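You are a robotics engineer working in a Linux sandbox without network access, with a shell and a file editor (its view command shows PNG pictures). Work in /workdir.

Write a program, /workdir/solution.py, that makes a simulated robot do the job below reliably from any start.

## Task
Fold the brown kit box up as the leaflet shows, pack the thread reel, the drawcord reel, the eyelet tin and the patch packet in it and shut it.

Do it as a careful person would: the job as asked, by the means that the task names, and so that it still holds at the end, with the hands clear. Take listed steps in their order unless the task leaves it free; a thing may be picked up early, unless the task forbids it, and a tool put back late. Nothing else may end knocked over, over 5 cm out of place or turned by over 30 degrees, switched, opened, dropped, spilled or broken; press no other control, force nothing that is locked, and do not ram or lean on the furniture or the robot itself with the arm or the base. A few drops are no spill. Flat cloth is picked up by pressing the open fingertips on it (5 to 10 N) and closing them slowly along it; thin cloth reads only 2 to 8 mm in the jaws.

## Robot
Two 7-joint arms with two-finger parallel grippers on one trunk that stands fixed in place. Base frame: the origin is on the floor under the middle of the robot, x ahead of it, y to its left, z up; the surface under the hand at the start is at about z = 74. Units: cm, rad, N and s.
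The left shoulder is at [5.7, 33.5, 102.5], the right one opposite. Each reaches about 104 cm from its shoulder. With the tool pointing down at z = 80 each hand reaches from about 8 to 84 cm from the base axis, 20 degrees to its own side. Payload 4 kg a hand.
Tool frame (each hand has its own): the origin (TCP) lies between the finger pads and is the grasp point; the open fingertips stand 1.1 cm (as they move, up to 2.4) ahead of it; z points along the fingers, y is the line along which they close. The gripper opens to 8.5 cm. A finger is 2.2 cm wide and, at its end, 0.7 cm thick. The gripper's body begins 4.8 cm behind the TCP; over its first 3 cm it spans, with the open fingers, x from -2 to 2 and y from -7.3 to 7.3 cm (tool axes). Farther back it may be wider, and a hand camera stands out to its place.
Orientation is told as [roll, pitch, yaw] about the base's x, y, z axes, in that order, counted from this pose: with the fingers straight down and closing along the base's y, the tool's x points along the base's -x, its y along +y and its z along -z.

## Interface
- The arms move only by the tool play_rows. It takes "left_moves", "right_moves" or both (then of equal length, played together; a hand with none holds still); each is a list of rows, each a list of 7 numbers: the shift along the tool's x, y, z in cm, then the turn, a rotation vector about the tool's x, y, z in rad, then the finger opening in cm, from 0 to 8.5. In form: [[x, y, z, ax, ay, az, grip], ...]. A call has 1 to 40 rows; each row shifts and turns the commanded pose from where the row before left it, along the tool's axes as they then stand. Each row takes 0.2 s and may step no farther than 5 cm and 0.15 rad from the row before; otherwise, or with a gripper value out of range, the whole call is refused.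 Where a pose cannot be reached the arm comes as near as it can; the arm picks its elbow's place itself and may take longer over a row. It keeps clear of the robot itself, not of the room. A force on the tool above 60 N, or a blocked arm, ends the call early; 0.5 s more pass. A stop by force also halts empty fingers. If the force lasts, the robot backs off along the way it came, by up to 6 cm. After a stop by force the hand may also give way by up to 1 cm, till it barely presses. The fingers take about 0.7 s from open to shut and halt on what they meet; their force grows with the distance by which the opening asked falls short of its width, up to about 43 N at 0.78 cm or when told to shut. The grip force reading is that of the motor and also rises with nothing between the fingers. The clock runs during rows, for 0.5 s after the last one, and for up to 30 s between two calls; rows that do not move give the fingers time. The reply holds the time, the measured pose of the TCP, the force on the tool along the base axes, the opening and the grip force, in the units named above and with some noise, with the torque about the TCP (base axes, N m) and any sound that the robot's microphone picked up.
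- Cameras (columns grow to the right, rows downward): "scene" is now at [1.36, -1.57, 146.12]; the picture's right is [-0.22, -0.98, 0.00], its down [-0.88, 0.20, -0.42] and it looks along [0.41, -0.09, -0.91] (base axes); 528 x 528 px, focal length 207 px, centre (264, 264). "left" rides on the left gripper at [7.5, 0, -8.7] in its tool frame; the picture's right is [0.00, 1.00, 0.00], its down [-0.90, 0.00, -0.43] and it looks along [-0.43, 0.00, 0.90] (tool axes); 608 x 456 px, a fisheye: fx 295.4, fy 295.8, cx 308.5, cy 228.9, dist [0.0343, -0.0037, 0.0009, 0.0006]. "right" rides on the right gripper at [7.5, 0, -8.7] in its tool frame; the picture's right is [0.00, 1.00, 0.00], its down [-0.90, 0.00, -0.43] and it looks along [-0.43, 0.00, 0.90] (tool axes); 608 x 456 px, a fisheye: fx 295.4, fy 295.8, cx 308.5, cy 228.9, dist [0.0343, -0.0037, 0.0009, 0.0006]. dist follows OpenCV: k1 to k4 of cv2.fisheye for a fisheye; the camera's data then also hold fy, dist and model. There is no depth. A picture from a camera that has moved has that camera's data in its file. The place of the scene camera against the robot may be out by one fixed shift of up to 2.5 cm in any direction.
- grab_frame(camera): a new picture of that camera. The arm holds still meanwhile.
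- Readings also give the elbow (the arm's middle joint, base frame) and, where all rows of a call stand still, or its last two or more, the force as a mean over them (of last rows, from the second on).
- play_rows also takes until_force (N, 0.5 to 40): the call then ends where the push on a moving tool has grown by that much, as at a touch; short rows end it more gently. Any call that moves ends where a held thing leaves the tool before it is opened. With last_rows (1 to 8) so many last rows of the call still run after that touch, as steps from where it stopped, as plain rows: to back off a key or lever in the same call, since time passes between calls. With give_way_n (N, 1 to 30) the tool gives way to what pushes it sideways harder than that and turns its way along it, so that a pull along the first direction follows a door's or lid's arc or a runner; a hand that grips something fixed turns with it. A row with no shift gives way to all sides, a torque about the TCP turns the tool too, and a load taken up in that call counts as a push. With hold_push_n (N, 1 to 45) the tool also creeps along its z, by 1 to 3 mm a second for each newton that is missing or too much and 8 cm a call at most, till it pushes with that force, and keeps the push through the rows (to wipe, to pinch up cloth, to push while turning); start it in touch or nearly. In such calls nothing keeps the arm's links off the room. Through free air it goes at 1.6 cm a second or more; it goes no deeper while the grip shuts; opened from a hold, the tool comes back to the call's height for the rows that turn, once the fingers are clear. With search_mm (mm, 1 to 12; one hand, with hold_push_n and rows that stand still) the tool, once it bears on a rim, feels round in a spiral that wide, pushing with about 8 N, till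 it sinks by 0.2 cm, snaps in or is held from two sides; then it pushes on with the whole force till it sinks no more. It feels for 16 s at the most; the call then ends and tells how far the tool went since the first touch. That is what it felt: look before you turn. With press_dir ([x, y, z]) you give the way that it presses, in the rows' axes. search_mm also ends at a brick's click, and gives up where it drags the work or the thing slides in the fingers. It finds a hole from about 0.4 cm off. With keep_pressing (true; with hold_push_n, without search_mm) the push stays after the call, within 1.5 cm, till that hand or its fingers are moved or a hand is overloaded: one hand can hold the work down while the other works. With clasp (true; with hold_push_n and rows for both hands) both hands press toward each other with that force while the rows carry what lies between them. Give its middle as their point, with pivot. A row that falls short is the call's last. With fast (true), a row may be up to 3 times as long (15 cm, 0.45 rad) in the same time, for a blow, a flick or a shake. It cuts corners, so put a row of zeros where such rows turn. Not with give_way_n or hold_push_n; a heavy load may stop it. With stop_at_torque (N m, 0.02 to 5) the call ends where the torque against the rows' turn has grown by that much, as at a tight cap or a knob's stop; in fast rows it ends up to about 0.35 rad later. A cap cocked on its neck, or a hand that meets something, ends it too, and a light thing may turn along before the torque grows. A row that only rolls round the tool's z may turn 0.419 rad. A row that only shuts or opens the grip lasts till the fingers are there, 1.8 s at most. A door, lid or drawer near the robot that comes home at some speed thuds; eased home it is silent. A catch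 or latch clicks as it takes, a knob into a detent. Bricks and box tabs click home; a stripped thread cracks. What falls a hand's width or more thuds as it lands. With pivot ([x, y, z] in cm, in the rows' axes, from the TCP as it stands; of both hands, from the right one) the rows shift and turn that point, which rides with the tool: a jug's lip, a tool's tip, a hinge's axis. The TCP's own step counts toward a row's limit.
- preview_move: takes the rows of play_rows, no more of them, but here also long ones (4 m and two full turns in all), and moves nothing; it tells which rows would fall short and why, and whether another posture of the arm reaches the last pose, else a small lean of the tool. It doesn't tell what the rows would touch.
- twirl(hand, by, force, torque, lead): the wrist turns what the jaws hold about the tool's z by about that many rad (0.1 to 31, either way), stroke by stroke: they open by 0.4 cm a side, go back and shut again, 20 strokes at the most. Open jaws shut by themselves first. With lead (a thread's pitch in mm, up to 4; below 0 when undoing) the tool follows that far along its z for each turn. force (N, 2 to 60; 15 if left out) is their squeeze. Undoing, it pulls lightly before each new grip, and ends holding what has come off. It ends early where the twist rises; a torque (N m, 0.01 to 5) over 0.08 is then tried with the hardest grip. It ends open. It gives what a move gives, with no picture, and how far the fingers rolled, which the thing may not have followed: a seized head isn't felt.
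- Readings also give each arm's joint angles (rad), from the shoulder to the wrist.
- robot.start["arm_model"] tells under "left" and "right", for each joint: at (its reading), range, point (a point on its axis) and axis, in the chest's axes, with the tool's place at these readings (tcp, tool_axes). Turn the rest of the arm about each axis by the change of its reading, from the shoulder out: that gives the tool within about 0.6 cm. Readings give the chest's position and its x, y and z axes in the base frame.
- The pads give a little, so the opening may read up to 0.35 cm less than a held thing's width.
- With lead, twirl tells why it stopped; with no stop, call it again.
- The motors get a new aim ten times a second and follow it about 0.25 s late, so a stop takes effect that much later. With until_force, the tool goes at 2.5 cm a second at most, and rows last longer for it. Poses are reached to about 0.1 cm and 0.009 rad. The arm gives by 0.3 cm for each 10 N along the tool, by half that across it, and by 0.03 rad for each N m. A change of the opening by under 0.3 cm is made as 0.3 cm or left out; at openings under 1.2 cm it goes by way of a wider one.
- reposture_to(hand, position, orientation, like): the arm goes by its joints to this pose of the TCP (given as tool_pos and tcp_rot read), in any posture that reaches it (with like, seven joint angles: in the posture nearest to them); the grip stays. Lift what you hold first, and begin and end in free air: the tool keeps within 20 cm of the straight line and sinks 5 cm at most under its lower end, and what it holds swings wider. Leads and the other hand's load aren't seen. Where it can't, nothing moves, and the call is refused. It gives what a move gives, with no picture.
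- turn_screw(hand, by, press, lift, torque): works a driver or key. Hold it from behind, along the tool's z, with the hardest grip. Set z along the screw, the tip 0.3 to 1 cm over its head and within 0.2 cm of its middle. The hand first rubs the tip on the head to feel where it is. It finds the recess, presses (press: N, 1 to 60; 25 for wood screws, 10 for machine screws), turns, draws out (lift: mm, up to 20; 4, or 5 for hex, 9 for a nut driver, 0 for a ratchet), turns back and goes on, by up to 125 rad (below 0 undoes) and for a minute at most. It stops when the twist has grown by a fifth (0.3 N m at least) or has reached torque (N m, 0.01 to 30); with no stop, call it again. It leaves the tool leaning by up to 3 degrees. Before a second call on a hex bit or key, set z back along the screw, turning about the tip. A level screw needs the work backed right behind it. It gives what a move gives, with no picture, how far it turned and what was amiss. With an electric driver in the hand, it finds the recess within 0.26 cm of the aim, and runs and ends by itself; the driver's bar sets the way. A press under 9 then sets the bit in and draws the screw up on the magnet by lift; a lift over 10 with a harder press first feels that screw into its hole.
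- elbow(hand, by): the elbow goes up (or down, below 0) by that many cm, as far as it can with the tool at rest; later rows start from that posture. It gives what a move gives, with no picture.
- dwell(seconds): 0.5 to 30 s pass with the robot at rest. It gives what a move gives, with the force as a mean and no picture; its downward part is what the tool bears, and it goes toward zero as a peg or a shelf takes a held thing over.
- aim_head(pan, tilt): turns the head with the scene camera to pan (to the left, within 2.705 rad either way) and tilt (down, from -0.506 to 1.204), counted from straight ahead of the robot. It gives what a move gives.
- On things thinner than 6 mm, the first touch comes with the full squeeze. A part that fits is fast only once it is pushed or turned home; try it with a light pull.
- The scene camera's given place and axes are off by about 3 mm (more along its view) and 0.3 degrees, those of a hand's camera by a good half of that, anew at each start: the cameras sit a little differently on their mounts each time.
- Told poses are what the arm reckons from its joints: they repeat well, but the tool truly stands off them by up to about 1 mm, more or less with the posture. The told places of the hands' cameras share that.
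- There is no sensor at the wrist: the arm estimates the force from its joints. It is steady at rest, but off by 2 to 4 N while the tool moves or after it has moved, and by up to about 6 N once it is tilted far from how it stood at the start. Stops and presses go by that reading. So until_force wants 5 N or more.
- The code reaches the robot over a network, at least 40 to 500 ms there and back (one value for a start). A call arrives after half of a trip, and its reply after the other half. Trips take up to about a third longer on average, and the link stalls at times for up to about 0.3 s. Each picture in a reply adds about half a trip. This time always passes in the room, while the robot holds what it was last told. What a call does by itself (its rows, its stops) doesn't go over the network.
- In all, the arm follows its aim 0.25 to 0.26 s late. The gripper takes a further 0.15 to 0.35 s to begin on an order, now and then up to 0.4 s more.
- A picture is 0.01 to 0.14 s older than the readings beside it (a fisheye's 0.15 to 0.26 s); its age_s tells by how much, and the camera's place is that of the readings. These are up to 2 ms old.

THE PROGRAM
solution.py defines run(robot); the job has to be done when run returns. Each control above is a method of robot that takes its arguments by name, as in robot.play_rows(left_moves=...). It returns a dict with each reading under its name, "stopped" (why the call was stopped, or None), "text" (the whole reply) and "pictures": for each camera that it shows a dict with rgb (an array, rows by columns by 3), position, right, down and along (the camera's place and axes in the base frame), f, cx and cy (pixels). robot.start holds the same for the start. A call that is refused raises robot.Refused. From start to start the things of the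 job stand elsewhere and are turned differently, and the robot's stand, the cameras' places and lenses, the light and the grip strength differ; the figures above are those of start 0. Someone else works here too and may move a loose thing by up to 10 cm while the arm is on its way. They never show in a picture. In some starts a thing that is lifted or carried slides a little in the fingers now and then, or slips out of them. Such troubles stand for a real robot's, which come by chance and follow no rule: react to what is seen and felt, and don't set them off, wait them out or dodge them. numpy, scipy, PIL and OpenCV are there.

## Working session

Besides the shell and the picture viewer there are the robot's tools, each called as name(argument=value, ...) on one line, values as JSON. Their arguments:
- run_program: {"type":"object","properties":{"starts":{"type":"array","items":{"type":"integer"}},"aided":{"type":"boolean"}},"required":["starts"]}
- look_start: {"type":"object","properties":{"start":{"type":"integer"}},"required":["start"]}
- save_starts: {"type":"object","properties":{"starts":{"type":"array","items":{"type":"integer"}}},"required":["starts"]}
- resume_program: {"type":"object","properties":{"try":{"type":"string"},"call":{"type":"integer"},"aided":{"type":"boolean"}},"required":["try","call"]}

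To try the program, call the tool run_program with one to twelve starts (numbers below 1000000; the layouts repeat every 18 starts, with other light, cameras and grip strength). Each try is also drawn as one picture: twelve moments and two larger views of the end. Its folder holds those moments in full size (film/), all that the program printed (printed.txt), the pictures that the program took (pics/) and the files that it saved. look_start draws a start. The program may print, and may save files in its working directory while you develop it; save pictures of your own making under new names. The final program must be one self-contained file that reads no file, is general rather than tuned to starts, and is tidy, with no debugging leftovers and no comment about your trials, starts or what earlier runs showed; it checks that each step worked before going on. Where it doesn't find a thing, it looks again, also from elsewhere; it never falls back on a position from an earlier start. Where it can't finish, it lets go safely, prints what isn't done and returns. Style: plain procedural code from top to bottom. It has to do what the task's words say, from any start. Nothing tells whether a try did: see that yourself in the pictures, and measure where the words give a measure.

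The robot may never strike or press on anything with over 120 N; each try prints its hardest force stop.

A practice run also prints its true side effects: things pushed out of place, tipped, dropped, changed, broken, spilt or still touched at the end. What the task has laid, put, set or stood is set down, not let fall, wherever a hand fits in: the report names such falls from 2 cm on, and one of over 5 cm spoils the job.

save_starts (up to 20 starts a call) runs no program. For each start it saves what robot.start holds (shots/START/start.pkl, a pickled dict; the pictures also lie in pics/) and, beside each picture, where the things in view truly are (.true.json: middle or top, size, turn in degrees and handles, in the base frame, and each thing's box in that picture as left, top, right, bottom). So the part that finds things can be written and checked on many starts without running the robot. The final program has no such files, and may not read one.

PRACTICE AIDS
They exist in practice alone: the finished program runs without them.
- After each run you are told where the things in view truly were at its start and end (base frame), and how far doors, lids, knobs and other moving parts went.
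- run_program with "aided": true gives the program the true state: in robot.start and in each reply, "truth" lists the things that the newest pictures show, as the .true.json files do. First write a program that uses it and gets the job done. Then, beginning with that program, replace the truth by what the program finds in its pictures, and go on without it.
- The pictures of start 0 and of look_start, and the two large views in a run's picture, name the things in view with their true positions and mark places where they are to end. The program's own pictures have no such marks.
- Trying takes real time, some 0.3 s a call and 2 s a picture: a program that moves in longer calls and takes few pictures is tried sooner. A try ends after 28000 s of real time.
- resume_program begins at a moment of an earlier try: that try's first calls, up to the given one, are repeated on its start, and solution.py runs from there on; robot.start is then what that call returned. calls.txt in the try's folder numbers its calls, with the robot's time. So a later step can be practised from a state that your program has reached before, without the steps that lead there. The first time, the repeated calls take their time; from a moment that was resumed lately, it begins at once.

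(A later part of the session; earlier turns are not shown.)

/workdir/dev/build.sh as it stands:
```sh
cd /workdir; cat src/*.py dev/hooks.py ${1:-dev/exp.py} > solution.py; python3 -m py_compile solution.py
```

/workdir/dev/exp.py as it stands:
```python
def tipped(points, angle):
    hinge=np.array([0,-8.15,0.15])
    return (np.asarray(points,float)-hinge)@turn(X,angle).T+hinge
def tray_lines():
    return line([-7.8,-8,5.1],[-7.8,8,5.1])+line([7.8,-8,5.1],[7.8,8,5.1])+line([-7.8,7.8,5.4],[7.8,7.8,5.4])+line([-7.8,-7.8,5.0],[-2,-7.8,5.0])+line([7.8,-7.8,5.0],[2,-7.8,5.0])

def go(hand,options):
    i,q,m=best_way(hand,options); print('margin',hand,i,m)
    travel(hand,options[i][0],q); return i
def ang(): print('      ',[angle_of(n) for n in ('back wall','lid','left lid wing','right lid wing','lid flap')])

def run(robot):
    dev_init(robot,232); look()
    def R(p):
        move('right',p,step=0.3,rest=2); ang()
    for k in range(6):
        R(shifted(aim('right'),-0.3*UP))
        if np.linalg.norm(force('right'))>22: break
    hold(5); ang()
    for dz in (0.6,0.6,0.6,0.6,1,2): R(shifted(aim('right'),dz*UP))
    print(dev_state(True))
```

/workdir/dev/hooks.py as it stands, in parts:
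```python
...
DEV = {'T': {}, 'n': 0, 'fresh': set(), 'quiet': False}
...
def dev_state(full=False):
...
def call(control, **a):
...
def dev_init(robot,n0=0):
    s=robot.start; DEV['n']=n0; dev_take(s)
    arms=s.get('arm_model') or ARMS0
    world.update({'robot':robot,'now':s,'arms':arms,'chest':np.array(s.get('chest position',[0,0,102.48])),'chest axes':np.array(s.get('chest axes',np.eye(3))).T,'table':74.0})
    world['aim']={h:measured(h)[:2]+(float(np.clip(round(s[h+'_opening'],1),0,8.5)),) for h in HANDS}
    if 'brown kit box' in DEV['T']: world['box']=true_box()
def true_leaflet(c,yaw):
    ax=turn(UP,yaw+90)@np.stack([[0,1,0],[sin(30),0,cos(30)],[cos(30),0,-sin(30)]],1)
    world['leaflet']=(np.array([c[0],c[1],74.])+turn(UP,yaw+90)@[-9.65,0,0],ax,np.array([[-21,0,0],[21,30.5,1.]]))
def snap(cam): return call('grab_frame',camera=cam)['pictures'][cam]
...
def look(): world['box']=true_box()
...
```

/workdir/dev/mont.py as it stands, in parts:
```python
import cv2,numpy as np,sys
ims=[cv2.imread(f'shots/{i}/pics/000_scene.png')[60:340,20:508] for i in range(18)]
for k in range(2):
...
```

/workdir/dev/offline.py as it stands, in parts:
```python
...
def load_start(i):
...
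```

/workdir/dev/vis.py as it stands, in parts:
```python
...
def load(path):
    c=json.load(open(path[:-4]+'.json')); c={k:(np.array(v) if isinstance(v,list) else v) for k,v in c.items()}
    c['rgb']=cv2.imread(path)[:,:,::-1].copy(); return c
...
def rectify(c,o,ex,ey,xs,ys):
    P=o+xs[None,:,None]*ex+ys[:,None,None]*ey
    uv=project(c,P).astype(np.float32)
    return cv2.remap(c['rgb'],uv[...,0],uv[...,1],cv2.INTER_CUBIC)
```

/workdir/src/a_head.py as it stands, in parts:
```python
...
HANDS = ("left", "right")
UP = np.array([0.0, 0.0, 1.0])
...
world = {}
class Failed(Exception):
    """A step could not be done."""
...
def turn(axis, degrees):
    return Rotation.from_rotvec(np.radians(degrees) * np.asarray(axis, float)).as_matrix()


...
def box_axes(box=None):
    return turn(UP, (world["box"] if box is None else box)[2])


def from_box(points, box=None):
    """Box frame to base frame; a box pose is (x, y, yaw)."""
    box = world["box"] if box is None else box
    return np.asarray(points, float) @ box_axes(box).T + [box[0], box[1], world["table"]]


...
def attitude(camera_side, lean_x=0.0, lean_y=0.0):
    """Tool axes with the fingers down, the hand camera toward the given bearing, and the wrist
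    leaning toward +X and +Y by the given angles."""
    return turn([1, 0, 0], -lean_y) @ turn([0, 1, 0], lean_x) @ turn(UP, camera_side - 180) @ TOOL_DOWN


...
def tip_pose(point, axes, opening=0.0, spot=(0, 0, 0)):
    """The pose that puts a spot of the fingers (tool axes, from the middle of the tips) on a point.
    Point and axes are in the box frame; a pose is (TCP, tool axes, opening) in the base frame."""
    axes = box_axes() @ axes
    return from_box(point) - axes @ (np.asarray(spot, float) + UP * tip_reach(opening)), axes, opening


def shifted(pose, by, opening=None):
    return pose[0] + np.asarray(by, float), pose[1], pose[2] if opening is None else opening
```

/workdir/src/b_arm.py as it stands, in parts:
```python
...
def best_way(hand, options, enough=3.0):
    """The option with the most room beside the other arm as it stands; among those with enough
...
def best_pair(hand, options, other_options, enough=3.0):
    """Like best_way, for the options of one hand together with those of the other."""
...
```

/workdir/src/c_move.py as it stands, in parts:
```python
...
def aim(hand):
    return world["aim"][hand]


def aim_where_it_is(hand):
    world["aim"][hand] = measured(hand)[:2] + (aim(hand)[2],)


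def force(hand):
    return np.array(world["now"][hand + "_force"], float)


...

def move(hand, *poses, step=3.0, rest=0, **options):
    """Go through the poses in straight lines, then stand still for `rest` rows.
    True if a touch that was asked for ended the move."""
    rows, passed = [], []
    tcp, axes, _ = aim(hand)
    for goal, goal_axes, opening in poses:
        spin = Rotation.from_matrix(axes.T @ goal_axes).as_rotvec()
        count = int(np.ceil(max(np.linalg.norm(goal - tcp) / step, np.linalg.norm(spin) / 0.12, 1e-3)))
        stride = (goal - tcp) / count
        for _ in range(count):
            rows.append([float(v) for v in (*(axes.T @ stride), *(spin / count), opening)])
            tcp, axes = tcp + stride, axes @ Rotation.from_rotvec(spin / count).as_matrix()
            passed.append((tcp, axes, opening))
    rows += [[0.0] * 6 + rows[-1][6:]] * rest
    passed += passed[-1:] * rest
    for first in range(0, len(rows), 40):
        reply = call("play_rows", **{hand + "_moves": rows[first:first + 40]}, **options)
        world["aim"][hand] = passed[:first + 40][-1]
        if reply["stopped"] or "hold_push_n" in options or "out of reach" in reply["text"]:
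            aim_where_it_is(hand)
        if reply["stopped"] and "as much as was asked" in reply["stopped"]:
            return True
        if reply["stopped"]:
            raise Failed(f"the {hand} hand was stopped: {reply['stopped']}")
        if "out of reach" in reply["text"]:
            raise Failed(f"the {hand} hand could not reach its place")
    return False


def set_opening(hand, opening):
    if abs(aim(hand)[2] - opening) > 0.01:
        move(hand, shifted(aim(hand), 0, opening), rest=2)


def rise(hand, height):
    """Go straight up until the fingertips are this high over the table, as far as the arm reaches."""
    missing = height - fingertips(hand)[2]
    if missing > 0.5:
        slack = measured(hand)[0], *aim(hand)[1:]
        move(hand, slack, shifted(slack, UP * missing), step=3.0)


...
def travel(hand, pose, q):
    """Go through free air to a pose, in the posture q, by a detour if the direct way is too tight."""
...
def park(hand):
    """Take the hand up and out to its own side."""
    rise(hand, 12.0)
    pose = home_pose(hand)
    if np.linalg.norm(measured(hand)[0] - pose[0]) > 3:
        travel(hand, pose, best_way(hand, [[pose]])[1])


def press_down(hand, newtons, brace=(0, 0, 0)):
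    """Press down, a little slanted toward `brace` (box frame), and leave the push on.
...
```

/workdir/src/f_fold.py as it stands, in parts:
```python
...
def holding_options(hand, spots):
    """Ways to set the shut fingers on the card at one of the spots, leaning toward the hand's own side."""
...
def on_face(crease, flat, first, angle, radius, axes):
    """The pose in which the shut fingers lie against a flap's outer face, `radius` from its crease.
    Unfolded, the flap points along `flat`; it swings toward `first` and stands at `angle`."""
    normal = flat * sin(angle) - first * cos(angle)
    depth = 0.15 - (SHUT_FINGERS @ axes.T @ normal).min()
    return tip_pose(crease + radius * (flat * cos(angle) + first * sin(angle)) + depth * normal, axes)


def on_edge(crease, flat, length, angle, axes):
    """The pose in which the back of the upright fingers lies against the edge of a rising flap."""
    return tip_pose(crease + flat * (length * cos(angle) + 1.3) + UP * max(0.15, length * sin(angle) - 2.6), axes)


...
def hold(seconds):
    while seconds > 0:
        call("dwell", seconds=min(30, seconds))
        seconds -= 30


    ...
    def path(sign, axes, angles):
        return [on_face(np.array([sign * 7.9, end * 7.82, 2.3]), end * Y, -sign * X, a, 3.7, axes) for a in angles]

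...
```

```bash
cd /workdir && python - <<'E'
s=open('dev/exp.py').read()
s=s[:s.index('def run(robot):')]+'''def run(robot):
    dev_init(robot,180)
    true_leaflet([77,-20],-98)
    look(); ax=box_axes().T@aim('right')[1]
    DEV['quiet']=True
    c=np.array([0,-28.56,0.15]); ob=125
    move('right',*[on_edge(c,-Y,4.24,a,ax) for a in range(0,90,10)],*[on_face(c,-Y,UP,a,3.04,ax) for a in np.linspace(90,ob,5)],step=1.0,rest=2); ang()
    hold(3)
    move('right',*[on_face(c,-Y,UP,a,3.04,ax) for a in np.linspace(ob,40,7)],step=1.5,rest=2); ang(); rise('right',12)
    for sign in (-1,1):
        A=[attitude(sd) for sd in (90,270)]
        W=lambda a,ax: on_face(np.array([sign*7.25,-24.5,0.15]),sign*X,UP,a,2.9,ax)
        ax=A[go('right',[[shifted(W(60,a),10*UP),W(60,a),W(165,a)] for a in A])]
        move('right',W(60,ax),*[W(a,ax) for a in (80,100,120,140,150,160)],step=1,rest=2); hold(6)
        move('right',*[W(a,ax) for a in (140,120,100,80,60)],step=1.5,rest=2); ang(); rise('right',12)
    rise('left',16); park('left'); rise('right',24)
    A=[attitude(s,0,-15) for s in (0,180)]
    P=lambda a,ax,h=0.7: tip_pose(tipped([0,-1,h],a),ax)
    ax=A[go('right',[[shifted(P(48,a),12*UP),P(48,a),P(0,a)] for a in A])]
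    move('right',P(50,ax)); move('right',*[P(a,ax) for a in range(45,-1,-5)],step=0.6,rest=3)
    rise('right',26); snap('right'); look(); print(dev_state(True))
    A=[attitude(s,0,45) for s in (0,180,90,270)]
    S=lambda ax,gap: shifted(on_face(np.array([0,8.15,0.15]),Y,UP,90,4.0,ax),gap*box_axes()@Y)
    lx=A[go('left',[[shifted(S(a,1),8*UP),S(a,0)] for a in A])]
    move('left',S(lx,1),S(lx,0.05),step=1.5)
    H=np.array([0,-8.15,0.15]); L=H+5.14*UP
    A=[attitude(s,0,-45) for s in (0,180)]
    B=lambda a,r,ax: on_face(H,-Y,UP,a,r,ax)
    C=lambda a,r,ax: on_face(L,UP,Y,a,r,ax)
    ax=A[go('right',[[shifted(B(32,18.5,a),12*UP-4*Y),B(32,18.5,a),B(92,15,a),C(90,12,a)] for a in A])]
    move('right',shifted(B(32,18.5,ax),-2*Y),B(32,18.5,ax))
    move('right',*[B(b,np.interp(b,[60,92],[18.5,15]),ax) for b in range(37,93,5)],step=1.5,rest=2); ang()
    move('right',*[C(a,np.interp(a,[0,60,90],[10,7,7]),ax) for a in (20,36,42,48,56,64)],step=0.7,rest=2); ang()
    DEV['quiet']=False
    look()
    G=lambda y,z: on_face(np.array([0,y-0.15,0.15]),Y,UP,90,z,lx)
    def R(p):
        move('right',p,step=0.5,rest=2); ang()
        if np.linalg.norm(force('right'))>32: raise Failed('jam')
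    move('left',G(11,4),G(11,7.3),step=1.5,rest=2); ang()
    R(C(72,7))
    move('left',G(9,7),G(6.9,6.6),step=0.7,rest=2); ang()
    R(C(80,7))
    move('left',G(8.8,6.5),G(8.8,4),G(8.35,4),step=0.7,rest=2); ang()
    for a,r in ((84,8),(87,10),(89,12),(91,13),(93.5,13),(94.5,13)): R(C(a,r))
    hold(3); ang()
    for dz in (0.8,0.8,2): R(shifted(aim('right'),dz*UP))
    rise('right',20); move('left',shifted(aim('left'),3*Y)); rise('left',15); ang(); hold(10); ang(); hold(30); ang(); snap('left'); snap('right'); print(dev_state(True))
'''
open('dev/exp.py','w').write(s)
E
sh dev/build.sh
```

```text
(no output)
```

resume_program(try="043_start2", call=180, aided=true)

```text
start 2: the program crashed; ended at 604 s after 29 calls; force stops 0; side effects: kit box lid is still touched; picture: runs/049_start2/film.png
truly, at the start (base frame, cm): brown kit box middle [44.1, -22.2, 74.1], turned 178.0 degrees; thread reel middle [36.9, 2.9, 75.6], turned 80.0 degrees; brown kit box inside top [44.1, -22.3, 74.3], turned 178.0 degrees; drawcord reel middle [48.8, 15.1, 75.2], turned 59.0 degrees; eyelet tin middle [37.3, 10.6, 75.0], turned -76.0 degrees; patch packet middle [49.5, 2.9, 75.1], turned -96.0 degrees; red long-sleeved top middle [69.1, 29.3, 76.4], its own corners (two of the hem, then the upper outer ends) [[70.4, 38.9, 74.5], [77.9, 20.7, 74.3], [71.6, 25.0, 74.8], [63.6, 28.7, 74.3]], the middle of its top edge [75.7, 31.7, 74.1], 20% lying open; brown kit box left side middle [54.3, -22.4, 74.1], turned to -0.0 degrees (shut 90.0, open 0.0); brown kit box left front ear middle [54.6, -11.7, 74.1], turned to -0.0 degrees (shut 90.0, open 0.0); brown kit box front wall middle [44.4, -11.4, 74.1], turned to -0.0 degrees (shut 90.0, open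 0.0); brown kit box inner wall middle [44.6, -5.7, 74.1], turned to 0.0 degrees (shut 90.0, open 0.0); brown kit box wall top middle [44.5, -8.6, 74.1], turned to -0.0 degrees (shut 90.0, open 0.0); brown kit box left back ear middle [54.0, -33.1, 74.1], turned to 0.0 degrees (shut 90.0, open 0.0); brown kit box back wall middle [43.8, -32.9, 74.1], turned to -0.0 degrees (shut 90.0, open 0.0); brown kit box right side middle [33.9, -21.9, 74.1], turned to -0.0 degrees (shut 90.0, open 0.0); brown kit box right front ear middle [34.2, -11.2, 74.1], turned to -0.0 degrees (shut 90.0, open 0.0)
truly, at the end (base frame, cm): brown kit box middle [44.9, -22.0, 74.1], turned 178.0 degrees; thread reel middle [36.9, 2.9, 75.6], turned 80.0 degrees; brown kit box inside top [44.9, -22.2, 74.3], turned 178.0 degrees; drawcord reel middle [48.8, 15.1, 75.2], turned 59.0 degrees; eyelet tin middle [37.3, 10.6, 75.0], turned -76.0 degrees; patch packet middle [49.5, 2.9, 75.1], turned -96.0 degrees; brown kit box lid middle [44.9, -23.4, 82.9], turned to 60.7 degrees (shut 90.0, open 0.0); brown kit box lid flap middle [45.1, -15.2, 85.2], turned to 69.5 degrees (shut 90.0, open 0.0); brown kit box wall top middle [45.1, -14.2, 79.2], turned to 92.2 degrees (shut 90.0, open 0.0); brown kit box front wall middle [45.1, -13.9, 76.7], turned to 89.5 degrees (shut 90.0, open 0.0); brown kit box left lid wing middle [52.0, -22.4, 81.4], turned to 92.4 degrees (shut 90.0, open 0.0); brown kit box right lid wing middle [37.8, -22.0, 81.4], turned to 93.2 degrees (shut 90.0, open 0.0); brown kit box inner wall middle [45.1, -14.6, 76.7], turned to 87.0 degrees (shut 90.0, open 0.0); brown kit box back wall middle [44.7, -30.2, 76.7], turned to 90.5 degrees (shut 90.0, open 0.0); brown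 kit box left front ear middle [49.8, -14.3, 76.6], turned to 89.9 degrees (shut 90.0, open 0.0); brown kit box left back ear middle [49.4, -30.0, 76.6], turned to 90.5 degrees (shut 90.0, open 0.0)
truly, parts that move: brown kit box left side turns from 90 (shut) to 0 (open) degrees: -0 at the start, -0 to 91.4 on the way, 91.3 at the end; brown kit box left front ear turns from 90 (shut) to 0 (open) degrees: -0 at the start, -0 to 89.9 on the way, 89.9 at the end; brown kit box front wall turns from 90 (shut) to 0 (open) degrees: -0 at the start, -0 to 89.5 on the way, 89.5 at the end; brown kit box inner wall turns from 90 (shut) to 0 (open) degrees: 0 at the start, 0 to 87 on the way, 87 at the end; brown kit box wall top turns from 90 (shut) to 0 (open) degrees: -0 at the start, -0 to 92.3 on the way, 92.2 at the end; brown kit box left back ear turns from 90 (shut) to 0 (open) degrees: 0 at the start, 0 to 90.5 on the way, 90.5 at the end; brown kit box back wall turns from 90 (shut) to 0 (open) degrees: -0 at the start, -0 to 90.5 on the way, 90.5 at the end; brown kit box right side turns from 90 (shut) to 0 (open) degrees: -0 at the start, -0 to 91.4 on the way, 91.4 at the end
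       [40.1, 0.0, 82.7, 82.7, 122.0]
       [40.1, 0.0, 82.7, 82.7, 69.6]
margin right 1 0.8690404925619872
       [40.1, 0.0, 82.7, 93.3, 69.6]
margin right 1 0.6432303538688351
       [40.1, 0.0, 92.5, 93.3, 69.6]
margin right 0 7.041878717692933
 Rs=91 Ls=91 Rbe=92 Lbe=90 WT=92 IW=87 Lid=0 Rw=93 Lw=92 Fl=70 box=[ 44.9 -22.2  74.1  -2.    0. ]
margin left 0 9.0
margin right 0 3.583313268621507
       [87.7, 5.1, 92.5, 93.2, 69.5]
       [90.5, 60.9, 92.4, 93.2, 69.5]
#209  l[-0.03 11.51  7.5 ] F[-2. -1.  2.] w0.0 FW=90 BW=90 Lid=61 box=[ 44.9 -22.   74.1  -2.    0. ]
       [90.5, 60.7, 92.4, 93.2, 69.5]
Traceback (most recent call last):
  File "solution.py", line 671, in run
    R(C(72,7))
      ~^^^^^^
TypeError: run.<locals>.<lambda>() missing 1 required positional argument: 'ax'
```

```bash
cd /workdir && cp dev/exp.py dev/exp_049.py && python - <<'E'
s=open('dev/exp.py').read()
s=s[:s.index('def run(robot):')]+'''def run(robot):
    dev_init(robot,209); look()
    H=np.array([0,-8.15,0.15]); L=H+5.14*UP
    ax=box_axes().T@aim('right')[1]; lx=box_axes().T@aim('left')[1]
    C=lambda a,r: on_face(L,UP,Y,a,r,ax)
    G=lambda y,z: on_face(np.array([0,y-0.15,0.15]),Y,UP,90,z,lx)
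    def R(p):
        move('right',p,step=0.5,rest=2); ang()
        if np.linalg.norm(force('right'))>32: raise Failed('jam')
    R(C(72,7))
    move('left',G(9,7),G(6.9,6.6),step=0.7,rest=2); ang()
    R(C(80,7))
    move('left',G(8.8,6.5),G(8.8,4),G(8.35,4),step=0.7,rest=2); ang()
    for a,r in ((84,8),(87,10),(89,12),(91,13),(93.5,13),(94.5,13)): R(C(a,r))
    hold(3); ang()
    for dz in (0.8,0.8,2): R(shifted(aim('right'),dz*UP))
    rise('right',20); move('left',shifted(aim('left'),3*Y)); rise('left',15); ang(); hold(10); ang(); hold(30); ang(); snap('left'); snap('right'); print(dev_state(True))
'''
open('dev/exp.py','w').write(s)
E
sh dev/build.sh; tail -3 runs/049_start2/calls.txt | cut -c1-150
```

```text
207 597.0 s play_rows
208 601.5 s play_rows
209 603.7 s play_rows
```

resume_program(try="049_start2", call=209, aided=true)

```text
start 2: the program ran to its end; ended at 680 s after 21 calls; force stops 0; side effects: none; picture: runs/050_start2/film.png
truly, at the start (base frame, cm): brown kit box middle [44.1, -22.2, 74.1], turned 178.0 degrees; thread reel middle [36.9, 2.9, 75.6], turned 80.0 degrees; brown kit box inside top [44.1, -22.3, 74.3], turned 178.0 degrees; drawcord reel middle [48.8, 15.1, 75.2], turned 59.0 degrees; eyelet tin middle [37.3, 10.6, 75.0], turned -76.0 degrees; patch packet middle [49.5, 2.9, 75.1], turned -96.0 degrees; red long-sleeved top middle [69.1, 29.3, 76.4], its own corners (two of the hem, then the upper outer ends) [[70.4, 38.9, 74.5], [77.9, 20.7, 74.3], [71.6, 25.0, 74.8], [63.6, 28.7, 74.3]], the middle of its top edge [75.7, 31.7, 74.1], 20% lying open; brown kit box left side middle [54.3, -22.4, 74.1], turned to -0.0 degrees (shut 90.0, open 0.0); brown kit box left front ear middle [54.6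, -11.7, 74.1], turned to -0.0 degrees (shut 90.0, open 0.0); brown kit box front wall middle [44.4, -11.4, 74.1], turned to -0.0 degrees (shut 90.0, open 0.0); brown kit box inner wall middle [44.6, -5.7, 74.1], turned to 0.0 degrees (shut 90.0, open 0.0); brown kit box wall top middle [44.5, -8.6, 74.1], turned to -0.0 degrees (shut 90.0, open 0.0); brown kit box left back ear middle [54.0, -33.1, 74.1], turned to 0.0 degrees (shut 90.0, open 0.0); brown kit box back wall middle [43.8, -32.9, 74.1], turned to -0.0 degrees (shut 90.0, open 0.0); brown kit box right side middle [33.9, -21.9, 74.1], turned to -0.0 degrees (shut 90.0, open 0.0); brown kit box right front ear middle [34.2, -11.2, 74.1], turned to -0.0 degrees (shut 90.0, open 0.0)
truly, at the end (base frame, cm): brown kit box middle [44.7, -21.9, 74.2], turned 179.0 degrees; thread reel middle [36.9, 2.9, 75.6], turned 80.0 degrees; brown kit box inside top [44.7, -22.1, 74.3], turned 179.0 degrees; drawcord reel middle [48.8, 15.1, 75.2], turned 59.0 degrees; eyelet tin middle [37.3, 10.6, 75.0], turned -76.0 degrees; patch packet middle [49.5, 2.9, 75.1], turned -96.0 degrees; brown kit box wall top middle [44.9, -14.0, 79.2], turned to 92.1 degrees (shut 90.0, open 0.0); brown kit box front wall middle [44.9, -13.7, 76.7], turned to 89.5 degrees (shut 90.0, open 0.0); brown kit box inner wall middle [44.9, -14.4, 76.7], turned to 87.1 degrees (shut 90.0, open 0.0); brown kit box lid flap middle [44.9, -14.9, 76.5], turned to 85.0 degrees (shut 90.0, open 0.0); brown kit box lid middle [44.7, -22.6, 78.9], turned to 94.7 degrees (shut 90.0, open 0.0); brown kit box left lid wing middle [51.8, -22.5, 76.9], turned to 92.4 degrees (shut 90.0, open 0.0); brown kit box right lid wing middle [37.6, -22.2,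 76.9], turned to 93.1 degrees (shut 90.0, open 0.0); brown kit box left side middle [52.3, -22.1, 76.7], turned to 91.3 degrees (shut 90.0, open 0.0); brown kit box right side middle [37.1, -21.7, 76.7], turned to 91.4 degrees (shut 90.0, open 0.0); brown kit box back wall middle [44.5, -30.1, 76.7], turned to 87.7 degrees (shut 90.0, open 0.0)
truly, parts that move: brown kit box left side turns from 90 (shut) to 0 (open) degrees: -0 at the start, -0 to 91.3 on the way, 91.3 at the end; brown kit box left front ear turns from 90 (shut) to 0 (open) degrees: -0 at the start, -0 to -0 on the way, -0 at the end; brown kit box front wall turns from 90 (shut) to 0 (open) degrees: -0 at the start, -0 to 89.5 on the way, 89.5 at the end; brown kit box inner wall turns from 90 (shut) to 0 (open) degrees: 0 at the start, 0 to 87.1 on the way, 87.1 at the end; brown kit box wall top turns from 90 (shut) to 0 (open) degrees: -0 at the start, -0 to 92.2 on the way, 92.1 at the end; brown kit box left back ear turns from 90 (shut) to 0 (open) degrees: 0 at the start, 0 to 90.5 on the way, 90.4 at the end; brown kit box back wall turns from 90 (shut) to 0 (open) degrees: -0 at the start, -0 to 90.5 on the way, 87.7 at the end; brown kit box right side turns from 90 (shut) to 0 (open) degrees: -0 at the start, -0 to 91.4 on the way, 91.4 at the end
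#210 R:638 r[-0.05 -1.58  7.8 ] F[0. 0. 3.] w0.0 Rs=91 Ls=91 Rbe=92 Lbe=90 FW=90 WT=92 BW=90 Lid=70 Rw=93 Lw=92 Fl=70 box=[ 44.8 -21.7  74.1  -2.    0. ]
       [90.5, 69.6, 92.4, 93.2, 69.5]
#211  l[0.02 7.38 6.7 ] F[0. 1. 2.] w0.0 Fl=102
       [90.2, 69.7, 92.4, 93.2, 102.5]
#212 R:638 r[-0.05 -1.38  7.08] F[-1. -2.  7.] w0.0 Lid=76
       [90.3, 76.2, 92.4, 93.2, 102.5]
#213  l[0.08 8.83 4.15] F[-1.  0.  3.] w0.0 Lid=78 Fl=97 box=[ 44.7 -21.8  74.1  -1.    0. ]
       [90.4, 78.1, 92.4, 93.2, 97.0]
#214 R:638 r[-0.05 -0.15  6.58] F[-1. -1.  1.] w0.0 Lid=82 Fl=96
       [90.5, 82.4, 92.4, 93.2, 95.7]
#215 R:638 r[-0.08  1.88  6.34] F[-1. -0.  0.] w0.0 BW=90 Lid=87 Fl=93
       [89.6, 86.6, 92.4, 93.2, 92.7]
#216 R:638 r[-0.04  3.9   6.05] F[-0.  0.  1.] w0.0 BW=89 Lid=90 Fl=90
       [88.6, 89.5, 92.4, 93.2, 90.1]
#217 R:638 r[-0.07  4.93  5.65] F[-2.  0.  1.] w0.0 Lid=92 Fl=88
       [87.9, 92.2, 92.4, 93.2, 87.6]
#218 R:638 r[-0.04  4.92  5.16] F[-1.  1.  3.] w0.0 Rbe=91 BW=88 Lid=95 Fl=85
       [87.7, 94.7, 92.4, 93.1, 85.0]
#219 R:638 r[-0.04  4.92  5.15] F[-2.  1.  7.] w0.0
       [87.7, 94.7, 92.4, 93.1, 85.0]
#220 hold:441 dwell
       [87.7, 94.7, 92.4, 93.1, 85.0]
#221 R:638 r[-0.02  4.88  5.68] F[-1.  2. -1.] w0.0
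       [87.7, 94.7, 92.4, 93.1, 85.0]
#222 R:638 r[-0.02  4.84  6.5 ] F[-2.  2. -1.] w0.0
       [87.7, 94.7, 92.4, 93.1, 85.0]
#223 R:638 r[-0.05  4.86  8.47] F[-0.  2. -2.] w0.0
       [87.7, 94.7, 92.4, 93.1, 85.0]
#224 rise:292 r[-0.04  4.93 19.97] F[-1.  1. -1.] w0.0
#225  l[-0.01 11.77  4.15] F[-2. -0.  2.] w0.0
#226 rise:292 l[-0.05 11.65 14.95] F[-1. -2.  2.] w0.0
       [87.7, 94.7, 92.4, 93.1, 85.0]
#227 hold:441 dwell
       [87.7, 94.7, 92.4, 93.1, 85.0]
#228 hold:441 dwell
       [87.7, 94.7, 92.4, 93.1, 85.0]
#229 snap:602 grab_frame [taken: ]
#230 snap:602 grab_frame IW=87 [taken: ]
 Rs=91 Ls=91 FW=90 WT=92 IW=87 BW=88 Lid=95 Rw=93 Lw=92 Fl=85 box=[ 44.7 -21.9  74.2  -1.    0. ]
```

```bash
cd /workdir && cp dev/exp.py dev/exp_050.py; cat dev/t2.py; python dev/t2.py; cat dev/t3.py dev/offline.py
```

```text
exec(open('/workdir/dev/offline.py').read())
for i in range(18):
    s,T=load_start(i)
    names=[n for n in T if not n.startswith('brown')]
    print(i,world['box'],{n.split()[0]:np.round(to_box(T[n]['centre'])[:2]).astype(int).tolist() for n in names},[ (T[n]['centre'],T[n].get('yaw')) for n in names if 'leaf' in n], s['head pan, tilt'])
0 [ 46.1 -20.8  13. ] {'thread': [-4, 38], 'drawcord': [9, 45], 'eyelet': [-1, 46], 'patch': [7, 32], 'red': [31, 55]} [] [-0.222, 1.134]
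1 [ 39.9 -17.3 -32. ] {'thread': [-22, 29], 'drawcord': [-21, 38], 'eyelet': [-31, 33], 'patch': [-15, 32], 'red': [-12, 65], 'leaflet': [22, 23]} [([70.8, -9.8, 87.3], -88.0)] [0.024, 0.925]
2 [ 44.1 -22.2  -2. ] {'thread': [-8, 25], 'drawcord': [3, 37], 'eyelet': [-8, 33], 'patch': [5, 25], 'red': [23, 52]} [] [0.094, 1.192]
3 [ 37.9 -28.4  -9. ] {'thread': [-4, 38], 'drawcord': [-3, 45], 'eyelet': [-10, 44], 'patch': [3, 38], 'red': [16, 66], 'leaflet': [32, 18]} [([72.0, -15.2, 87.3], -80.0)] [-0.246, 1.201]
4 [ 63.2 -22.8  11. ] {'thread': [2, 36], 'drawcord': [16, 39], 'eyelet': [4, 42], 'patch': [14, 26]} [] [-0.187, 0.705]
5 [ 41.9 -15.2  -7. ] {'thread': [-14, 30], 'drawcord': [-7, 35], 'eyelet': [-20, 38], 'patch': [-4, 26], 'leaflet': [24, 7], 'red': [10, 56]} [([66.3, -11.4, 87.3], -94.0)] [-0.012, 1.114]
6 [ 39.3 -22.1   0. ] {'thread': [-7, 35], 'drawcord': [2, 45], 'eyelet': [-8, 45], 'patch': [0, 34], 'red': [20, 61], 'leaflet': [25, 12]} [([64.3, -10.6, 87.3], -84.0)] [-0.087, 1.145]
7 [ 40.2 -17.4   8. ] {'thread': [-5, 24], 'drawcord': [12, 32], 'eyelet': [-1, 37], 'patch': [7, 24], 'red': [31, 48]} [] [-0.072, 1.201]
8 [ 51.9 -11.1 -33. ] {'thread': [-25, 12], 'drawcord': [-19, 29], 'eyelet': [-30, 20], 'patch': [-15, 20]} [] [-0.017, 0.922]
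9 [ 50.9 -29.4  15. ] {'thread': [-3, 27], 'drawcord': [6, 40], 'eyelet': [-3, 40], 'patch': [6, 26], 'red': [31, 47]} [] [-0.367, 1.063]
10 [ 45.2 -14.3  -5. ] {'thread': [-5, 23], 'drawcord': [4, 30], 'eyelet': [-7, 32], 'patch': [2, 23]} [] [-0.089, 1.049]
11 [ 39.6 -17.3  18. ] {'thread': [2, 29], 'drawcord': [16, 36], 'eyelet': [6, 38], 'patch': [14, 26], 'leaflet': [30, -4]} [([69.3, -12.0, 87.3], -89.0)] [-0.089, 1.201]
12 [ 47.6 -18.8 -14. ] {'thread': [-19, 36], 'drawcord': [-11, 48], 'eyelet': [-18, 44], 'patch': [-5, 36], 'red': [6, 66]} [] [0.01, 0.977]
13 [ 42.  -17.5  18. ] {'thread': [6, 32], 'drawcord': [22, 34], 'eyelet': [12, 38], 'patch': [15, 28], 'leaflet': [34, -6]} [([76.1, -12.8, 87.3], -92.0)] [-0.002, 1.126]
14 [ 43.  -19.4 -27. ] {'thread': [-25, 25], 'drawcord': [-17, 40], 'eyelet': [-28, 33], 'patch': [-13, 31], 'red': [-8, 62]} [] [-0.148, 1.201]
15 [ 45.3 -21.2  13. ] {'thread': [-2, 29], 'drawcord': [10, 37], 'eyelet': [3, 42], 'patch': [12, 28]} [] [-0.054, 1.072]
16 [ 41.4 -27.1 -12. ] {'thread': [-12, 21], 'drawcord': [-1, 38], 'eyelet': [-16, 32], 'patch': [-2, 26], 'leaflet': [30, 8]} [([72.6, -25.5, 87.3], -77.0)] [-0.211, 1.096]
17 [ 46.8 -24.8 -21. ] {'thread': [-17, 34], 'drawcord': [-13, 46], 'eyelet': [-20, 42], 'patch': [-7, 38]} [] [-0.129, 0.976]
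exec(open('/workdir/dev/offline.py').read())
exec(open('/workdir/dev/hooks.py').read())
s,T=load_start(2); true_leaflet([77,-20],-98)
world['card']=line([-7.8,-13.5,5.1],[-7.8,13.5,5.1])+line([7.8,-13.5,5.1],[7.8,13.5,5.1])+line([-7.8,7.4,5.7],[7.8,7.4,5.7])+line([-7.8,-7.4,5.7],[7.8,-7.4,5.7])
class Stop(Exception): pass
def take_places(hand, options, spots, newtons, brace=(0,0,0)):
    holds=holding_options(other(hand), spots); t=time.time()
    W=postures(hand,options); H=postures(other(hand),holds)
    print(W[4])
    for j in range(0,len(H[0]),3):
        h=holds[H[0][j]][1]
        g=ball_gap(W[2],W[3],H[2][j],H[3]); i=np.argmax(g)
        d=np.linalg.norm(W[2][i][:,None]-H[2][j][None],axis=-1)-W[3][:,None]-H[3]
        a,b=np.unravel_index(d.argmin(),d.shape); n=len(W[3])//len(options[0])
        print(to_box(h[0]+2.43*h[1][:,2]),-h[1][:,2],h[1][:,0],round(H[4][j],1),g,divmod(int(a),n),divmod(int(b),n))
    raise Stop
for f in (fold_front,):
    try: f()
    except Stop: pass
import pickle,json,glob,time,sys
for f in sorted(glob.glob('/workdir/src/*.py')): exec(compile(open(f).read(),f,'exec'))
np.set_printoptions(precision=2,suppress=True,linewidth=200)
def load_start(i):
    s=pickle.load(open(f'/workdir/shots/{i}/start.pkl','rb'))
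    T={}
    for c in ['scene','left','right']:
        for t in json.load(open(f'/workdir/shots/{i}/pics/000_{c}.true.json'))['things']: T[t['name']]=t
    world.clear(); world.update({'now':s,'arms':s['arm_model'],'chest':np.array(s['chest position']),'chest axes':np.array(s['chest axes']).T,'table':74.0})
    b=T['brown kit box']; world['box']=np.array([b['centre'][0],b['centre'][1],(b['yaw'])%360-180])
    world['aim']={h:(np.array(s[h+'_tool_pos']),TOOL_DOWN,8.5) for h in HANDS}
    return s,T
```

```bash
cd /workdir && cat > dev/t5.py <<'E'
exec(open('/workdir/dev/offline.py').read())
sys.path.insert(0,'/workdir/dev'); import vis
ims=[]
for i in range(18):
    s,T=load_start(i)
    c=vis.load(f'shots/{i}/pics/000_scene.png')
    xs=np.arange(60,-70,-0.4); ys=np.arange(105,10,-0.4)
    im=vis.rectify(c,np.array([0,0,74.]),np.array([0,1.,0]),np.array([1.,0,0]),xs,ys).copy()
    cv2.putText(im,str(i),(5,20),0,0.7,(255,255,0),2)
    for x in (20,40,60,80): cv2.putText(im,str(x),(2,int((105-x)/0.4)+3),0,0.35,(0,255,0),1)
    ims.append(im)
cv2.imwrite('dev/m0.png',np.vstack([np.hstack(ims[i:i+5]+[ims[0]*0]*(5-len(ims[i:i+5]))) for i in range(0,18,5)])[:,:,::-1])
E
python dev/t5.py
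```

```text
(no output)
```

View /workdir/dev/m0.png

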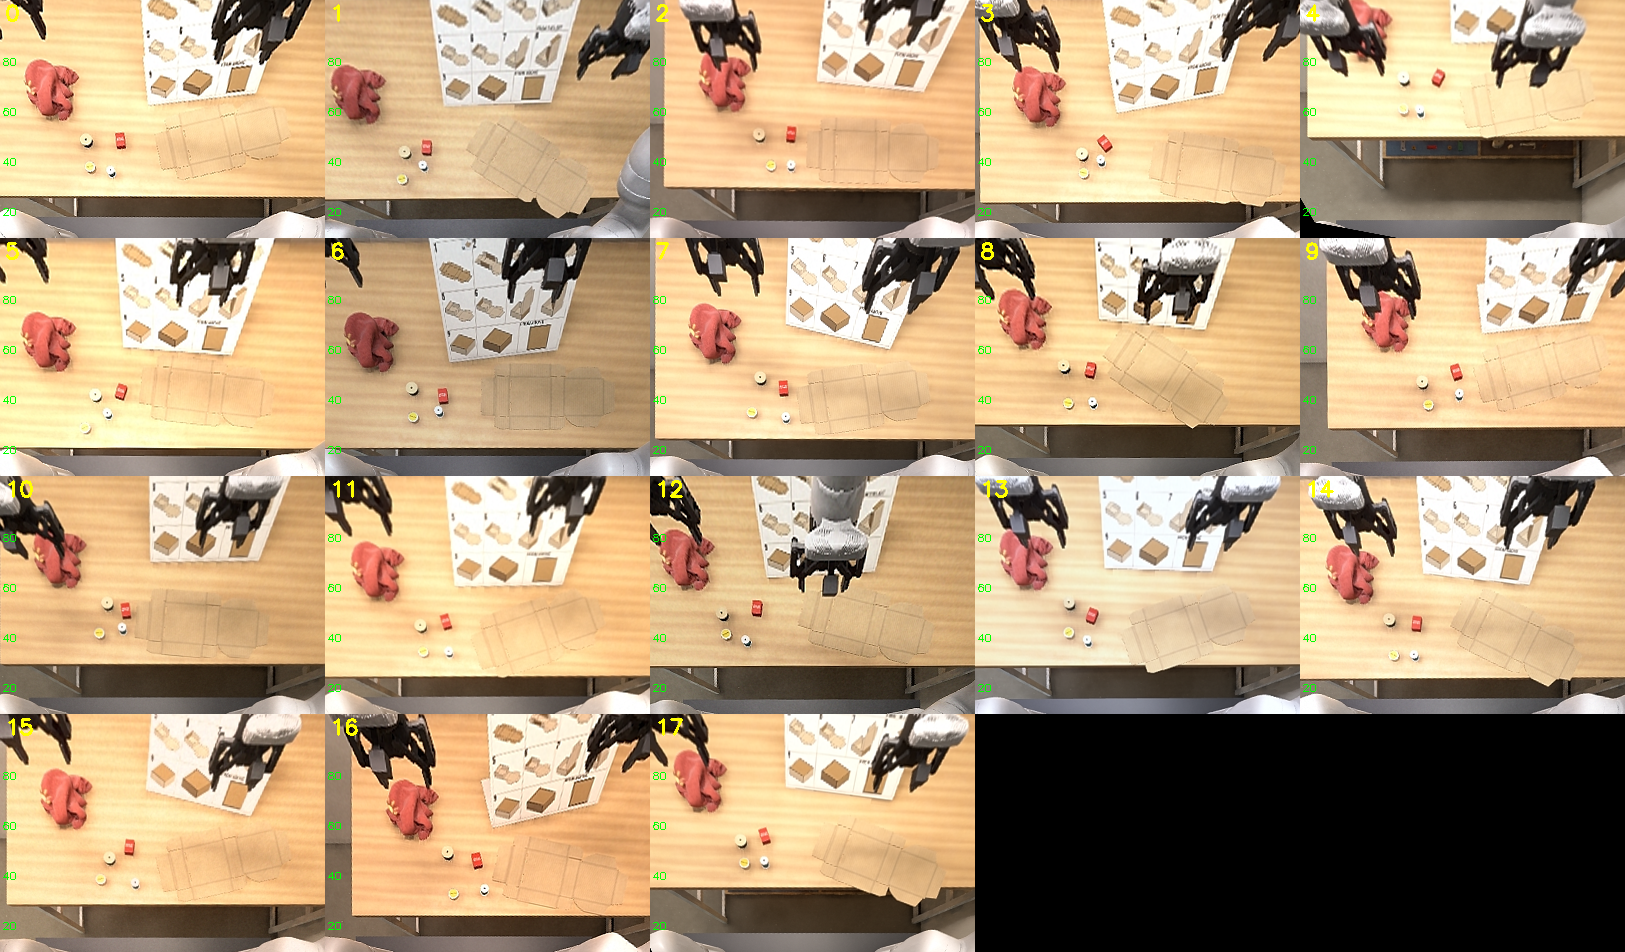

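```bash
cd /workdir && python - <<'E'
s=open('src/c_move.py').read()
a=s.index('def move(hand, *poses'); b=s.index('def set_opening')
s=s[:a]+'''def move_hands(paths, step=3.0, rest=0, **options):
    """Take each hand through its poses in straight lines, all in step, then stand still for `rest` rows.
    True if a touch that was asked for ended the move."""
    passed = {hand: [aim(hand)] for hand in paths}
    rows = {hand: [] for hand in paths}
    for goals in zip(*paths.values()):
        legs = [(goal[0] - way[-1][0], Rotation.from_matrix(way[-1][1].T @ goal[1]).as_rotvec(), goal[2])
                for goal, way in zip(goals, passed.values())]
        count = int(np.ceil(max(max(np.linalg.norm(shift) / step, np.linalg.norm(spin) / 0.12, 1e-3) for shift, spin, _ in legs)))
        for hand, (shift, spin, opening) in zip(paths, legs):
            for _ in range(count):
                tcp, axes, _ = passed[hand][-1]
                rows[hand].append([float(v) for v in (*(axes.T @ shift / count), *(spin / count), opening)])
                passed[hand].append((tcp + shift / count, axes @ Rotation.from_rotvec(spin / count).as_matrix(), opening))
    for hand in paths:
        rows[hand] += [[0.0] * 6 + rows[hand][-1][6:]] * rest
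    for first in range(0, len(rows[hand]), 40):
        reply = call("play_rows", **{hand + "_moves": rows[hand][first:first + 40] for hand in paths}, **options)
        short = "out of reach" in reply["text"]
        for hand in paths:
            world["aim"][hand] = passed[hand][:first + 41][-1]
        for hand in HANDS:
            if reply["stopped"] or hand in paths and (short or "hold_push_n" in options):
                aim_where_it_is(hand)
        if reply["stopped"] and "as much as was asked" in reply["stopped"]:
            return True
        if reply["stopped"] or short:
            raise Failed(reply["stopped"] or "a hand could not reach its place")
    return False


def move(hand, *poses, **options):
    return move_hands({hand: poses}, **options)


'''+s[b:]
open('src/c_move.py','w').write(s)
E
cat >> dev/hooks.py <<'E'
import pickle
def keep(cam,tag):
    r=call('grab_frame',camera=cam); p=r['pictures'][cam]
    DEV['k']=DEV.get('k',0)+1
    d={'pic':p,'truth':dict(DEV['T']),'fresh':set(DEV['fresh']),'now':{k:v for k,v in r.items() if k not in('pictures','truth','text')},'aim':dict(world['aim']),'world':{k:v for k,v in world.items() if k not in('robot','now','aim')},'cam':cam,'tag':tag}
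    pickle.dump(d,open(f"look{DEV['k']:03d}_{tag}.pkl",'wb')); return p
E
cat > dev/exp.py <<'E'
def carried(pose, start, end):
    spin = turn(UP, end[2] - start[2])
    return spin @ (pose[0] - from_box([0, 0, 0], start)) + from_box([0, 0, 0], end), spin @ pose[1], pose[2]
def slide_box(goal, spots):
    start = world["box"]
    options = {hand: [way + [carried(way[1], start, goal)] for way in holding_options(hand, [spot])] for hand, spot in zip(HANDS, spots)}
    *chosen, margin = best_pair("left", options["left"], options["right"])
    print('margin',margin,[c[0] for c in chosen])
    for hand, (number, q) in zip(HANDS, chosen):
        travel(hand, options[hand][number][0], q)
    move_hands({hand: [options[hand][number][1]] for hand, (number, q) in zip(HANDS, chosen)})
    for hand in HANDS: press_down(hand, 10)
    move_hands({hand: [carried(aim(hand), start, b) for b in np.linspace(start, goal, 6)[1:]] for hand in HANDS}, step=0.8, rest=2)
    print(force('left'),force('right'))
    world['box']=goal
    move_hands({hand: [shifted(aim(hand), 12*UP)] for hand in HANDS})
def run(robot):
    dev_init(robot); t0=time.time(); print('wall',time.strftime('%H:%M:%S'))
    DEV['quiet']=True
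    move_hands({h:[shifted(aim(h),0,0.0)] for h in HANDS})
    x=world['box'][0]
    for h,y in (('left',18),('right',-24)):
        pose=(np.array([x,y,110.]),attitude(0),0.0)
        i,q,m=best_way(h,[[pose]]); travel(h,pose,q)
    for c in ('left','right','scene'): keep(c,'survey_'+c)
    look(); print(world['box'],world['now']['time'])
    b=world['box']; goal=np.array([b[0]+(2 if b[0]<50 else -2),b[1]-2,0 if abs(b[2])>8 else 8])
    slide_box(goal,[(0,3),(0,-21)])
    for c in ('left','right'): keep(c,'slid_'+c)
    look(); print('goal',goal,'got',world['box'],world['now']['time'],'wall',time.strftime('%H:%M:%S'))
E
sh dev/build.sh
```

```text
(no output)
```

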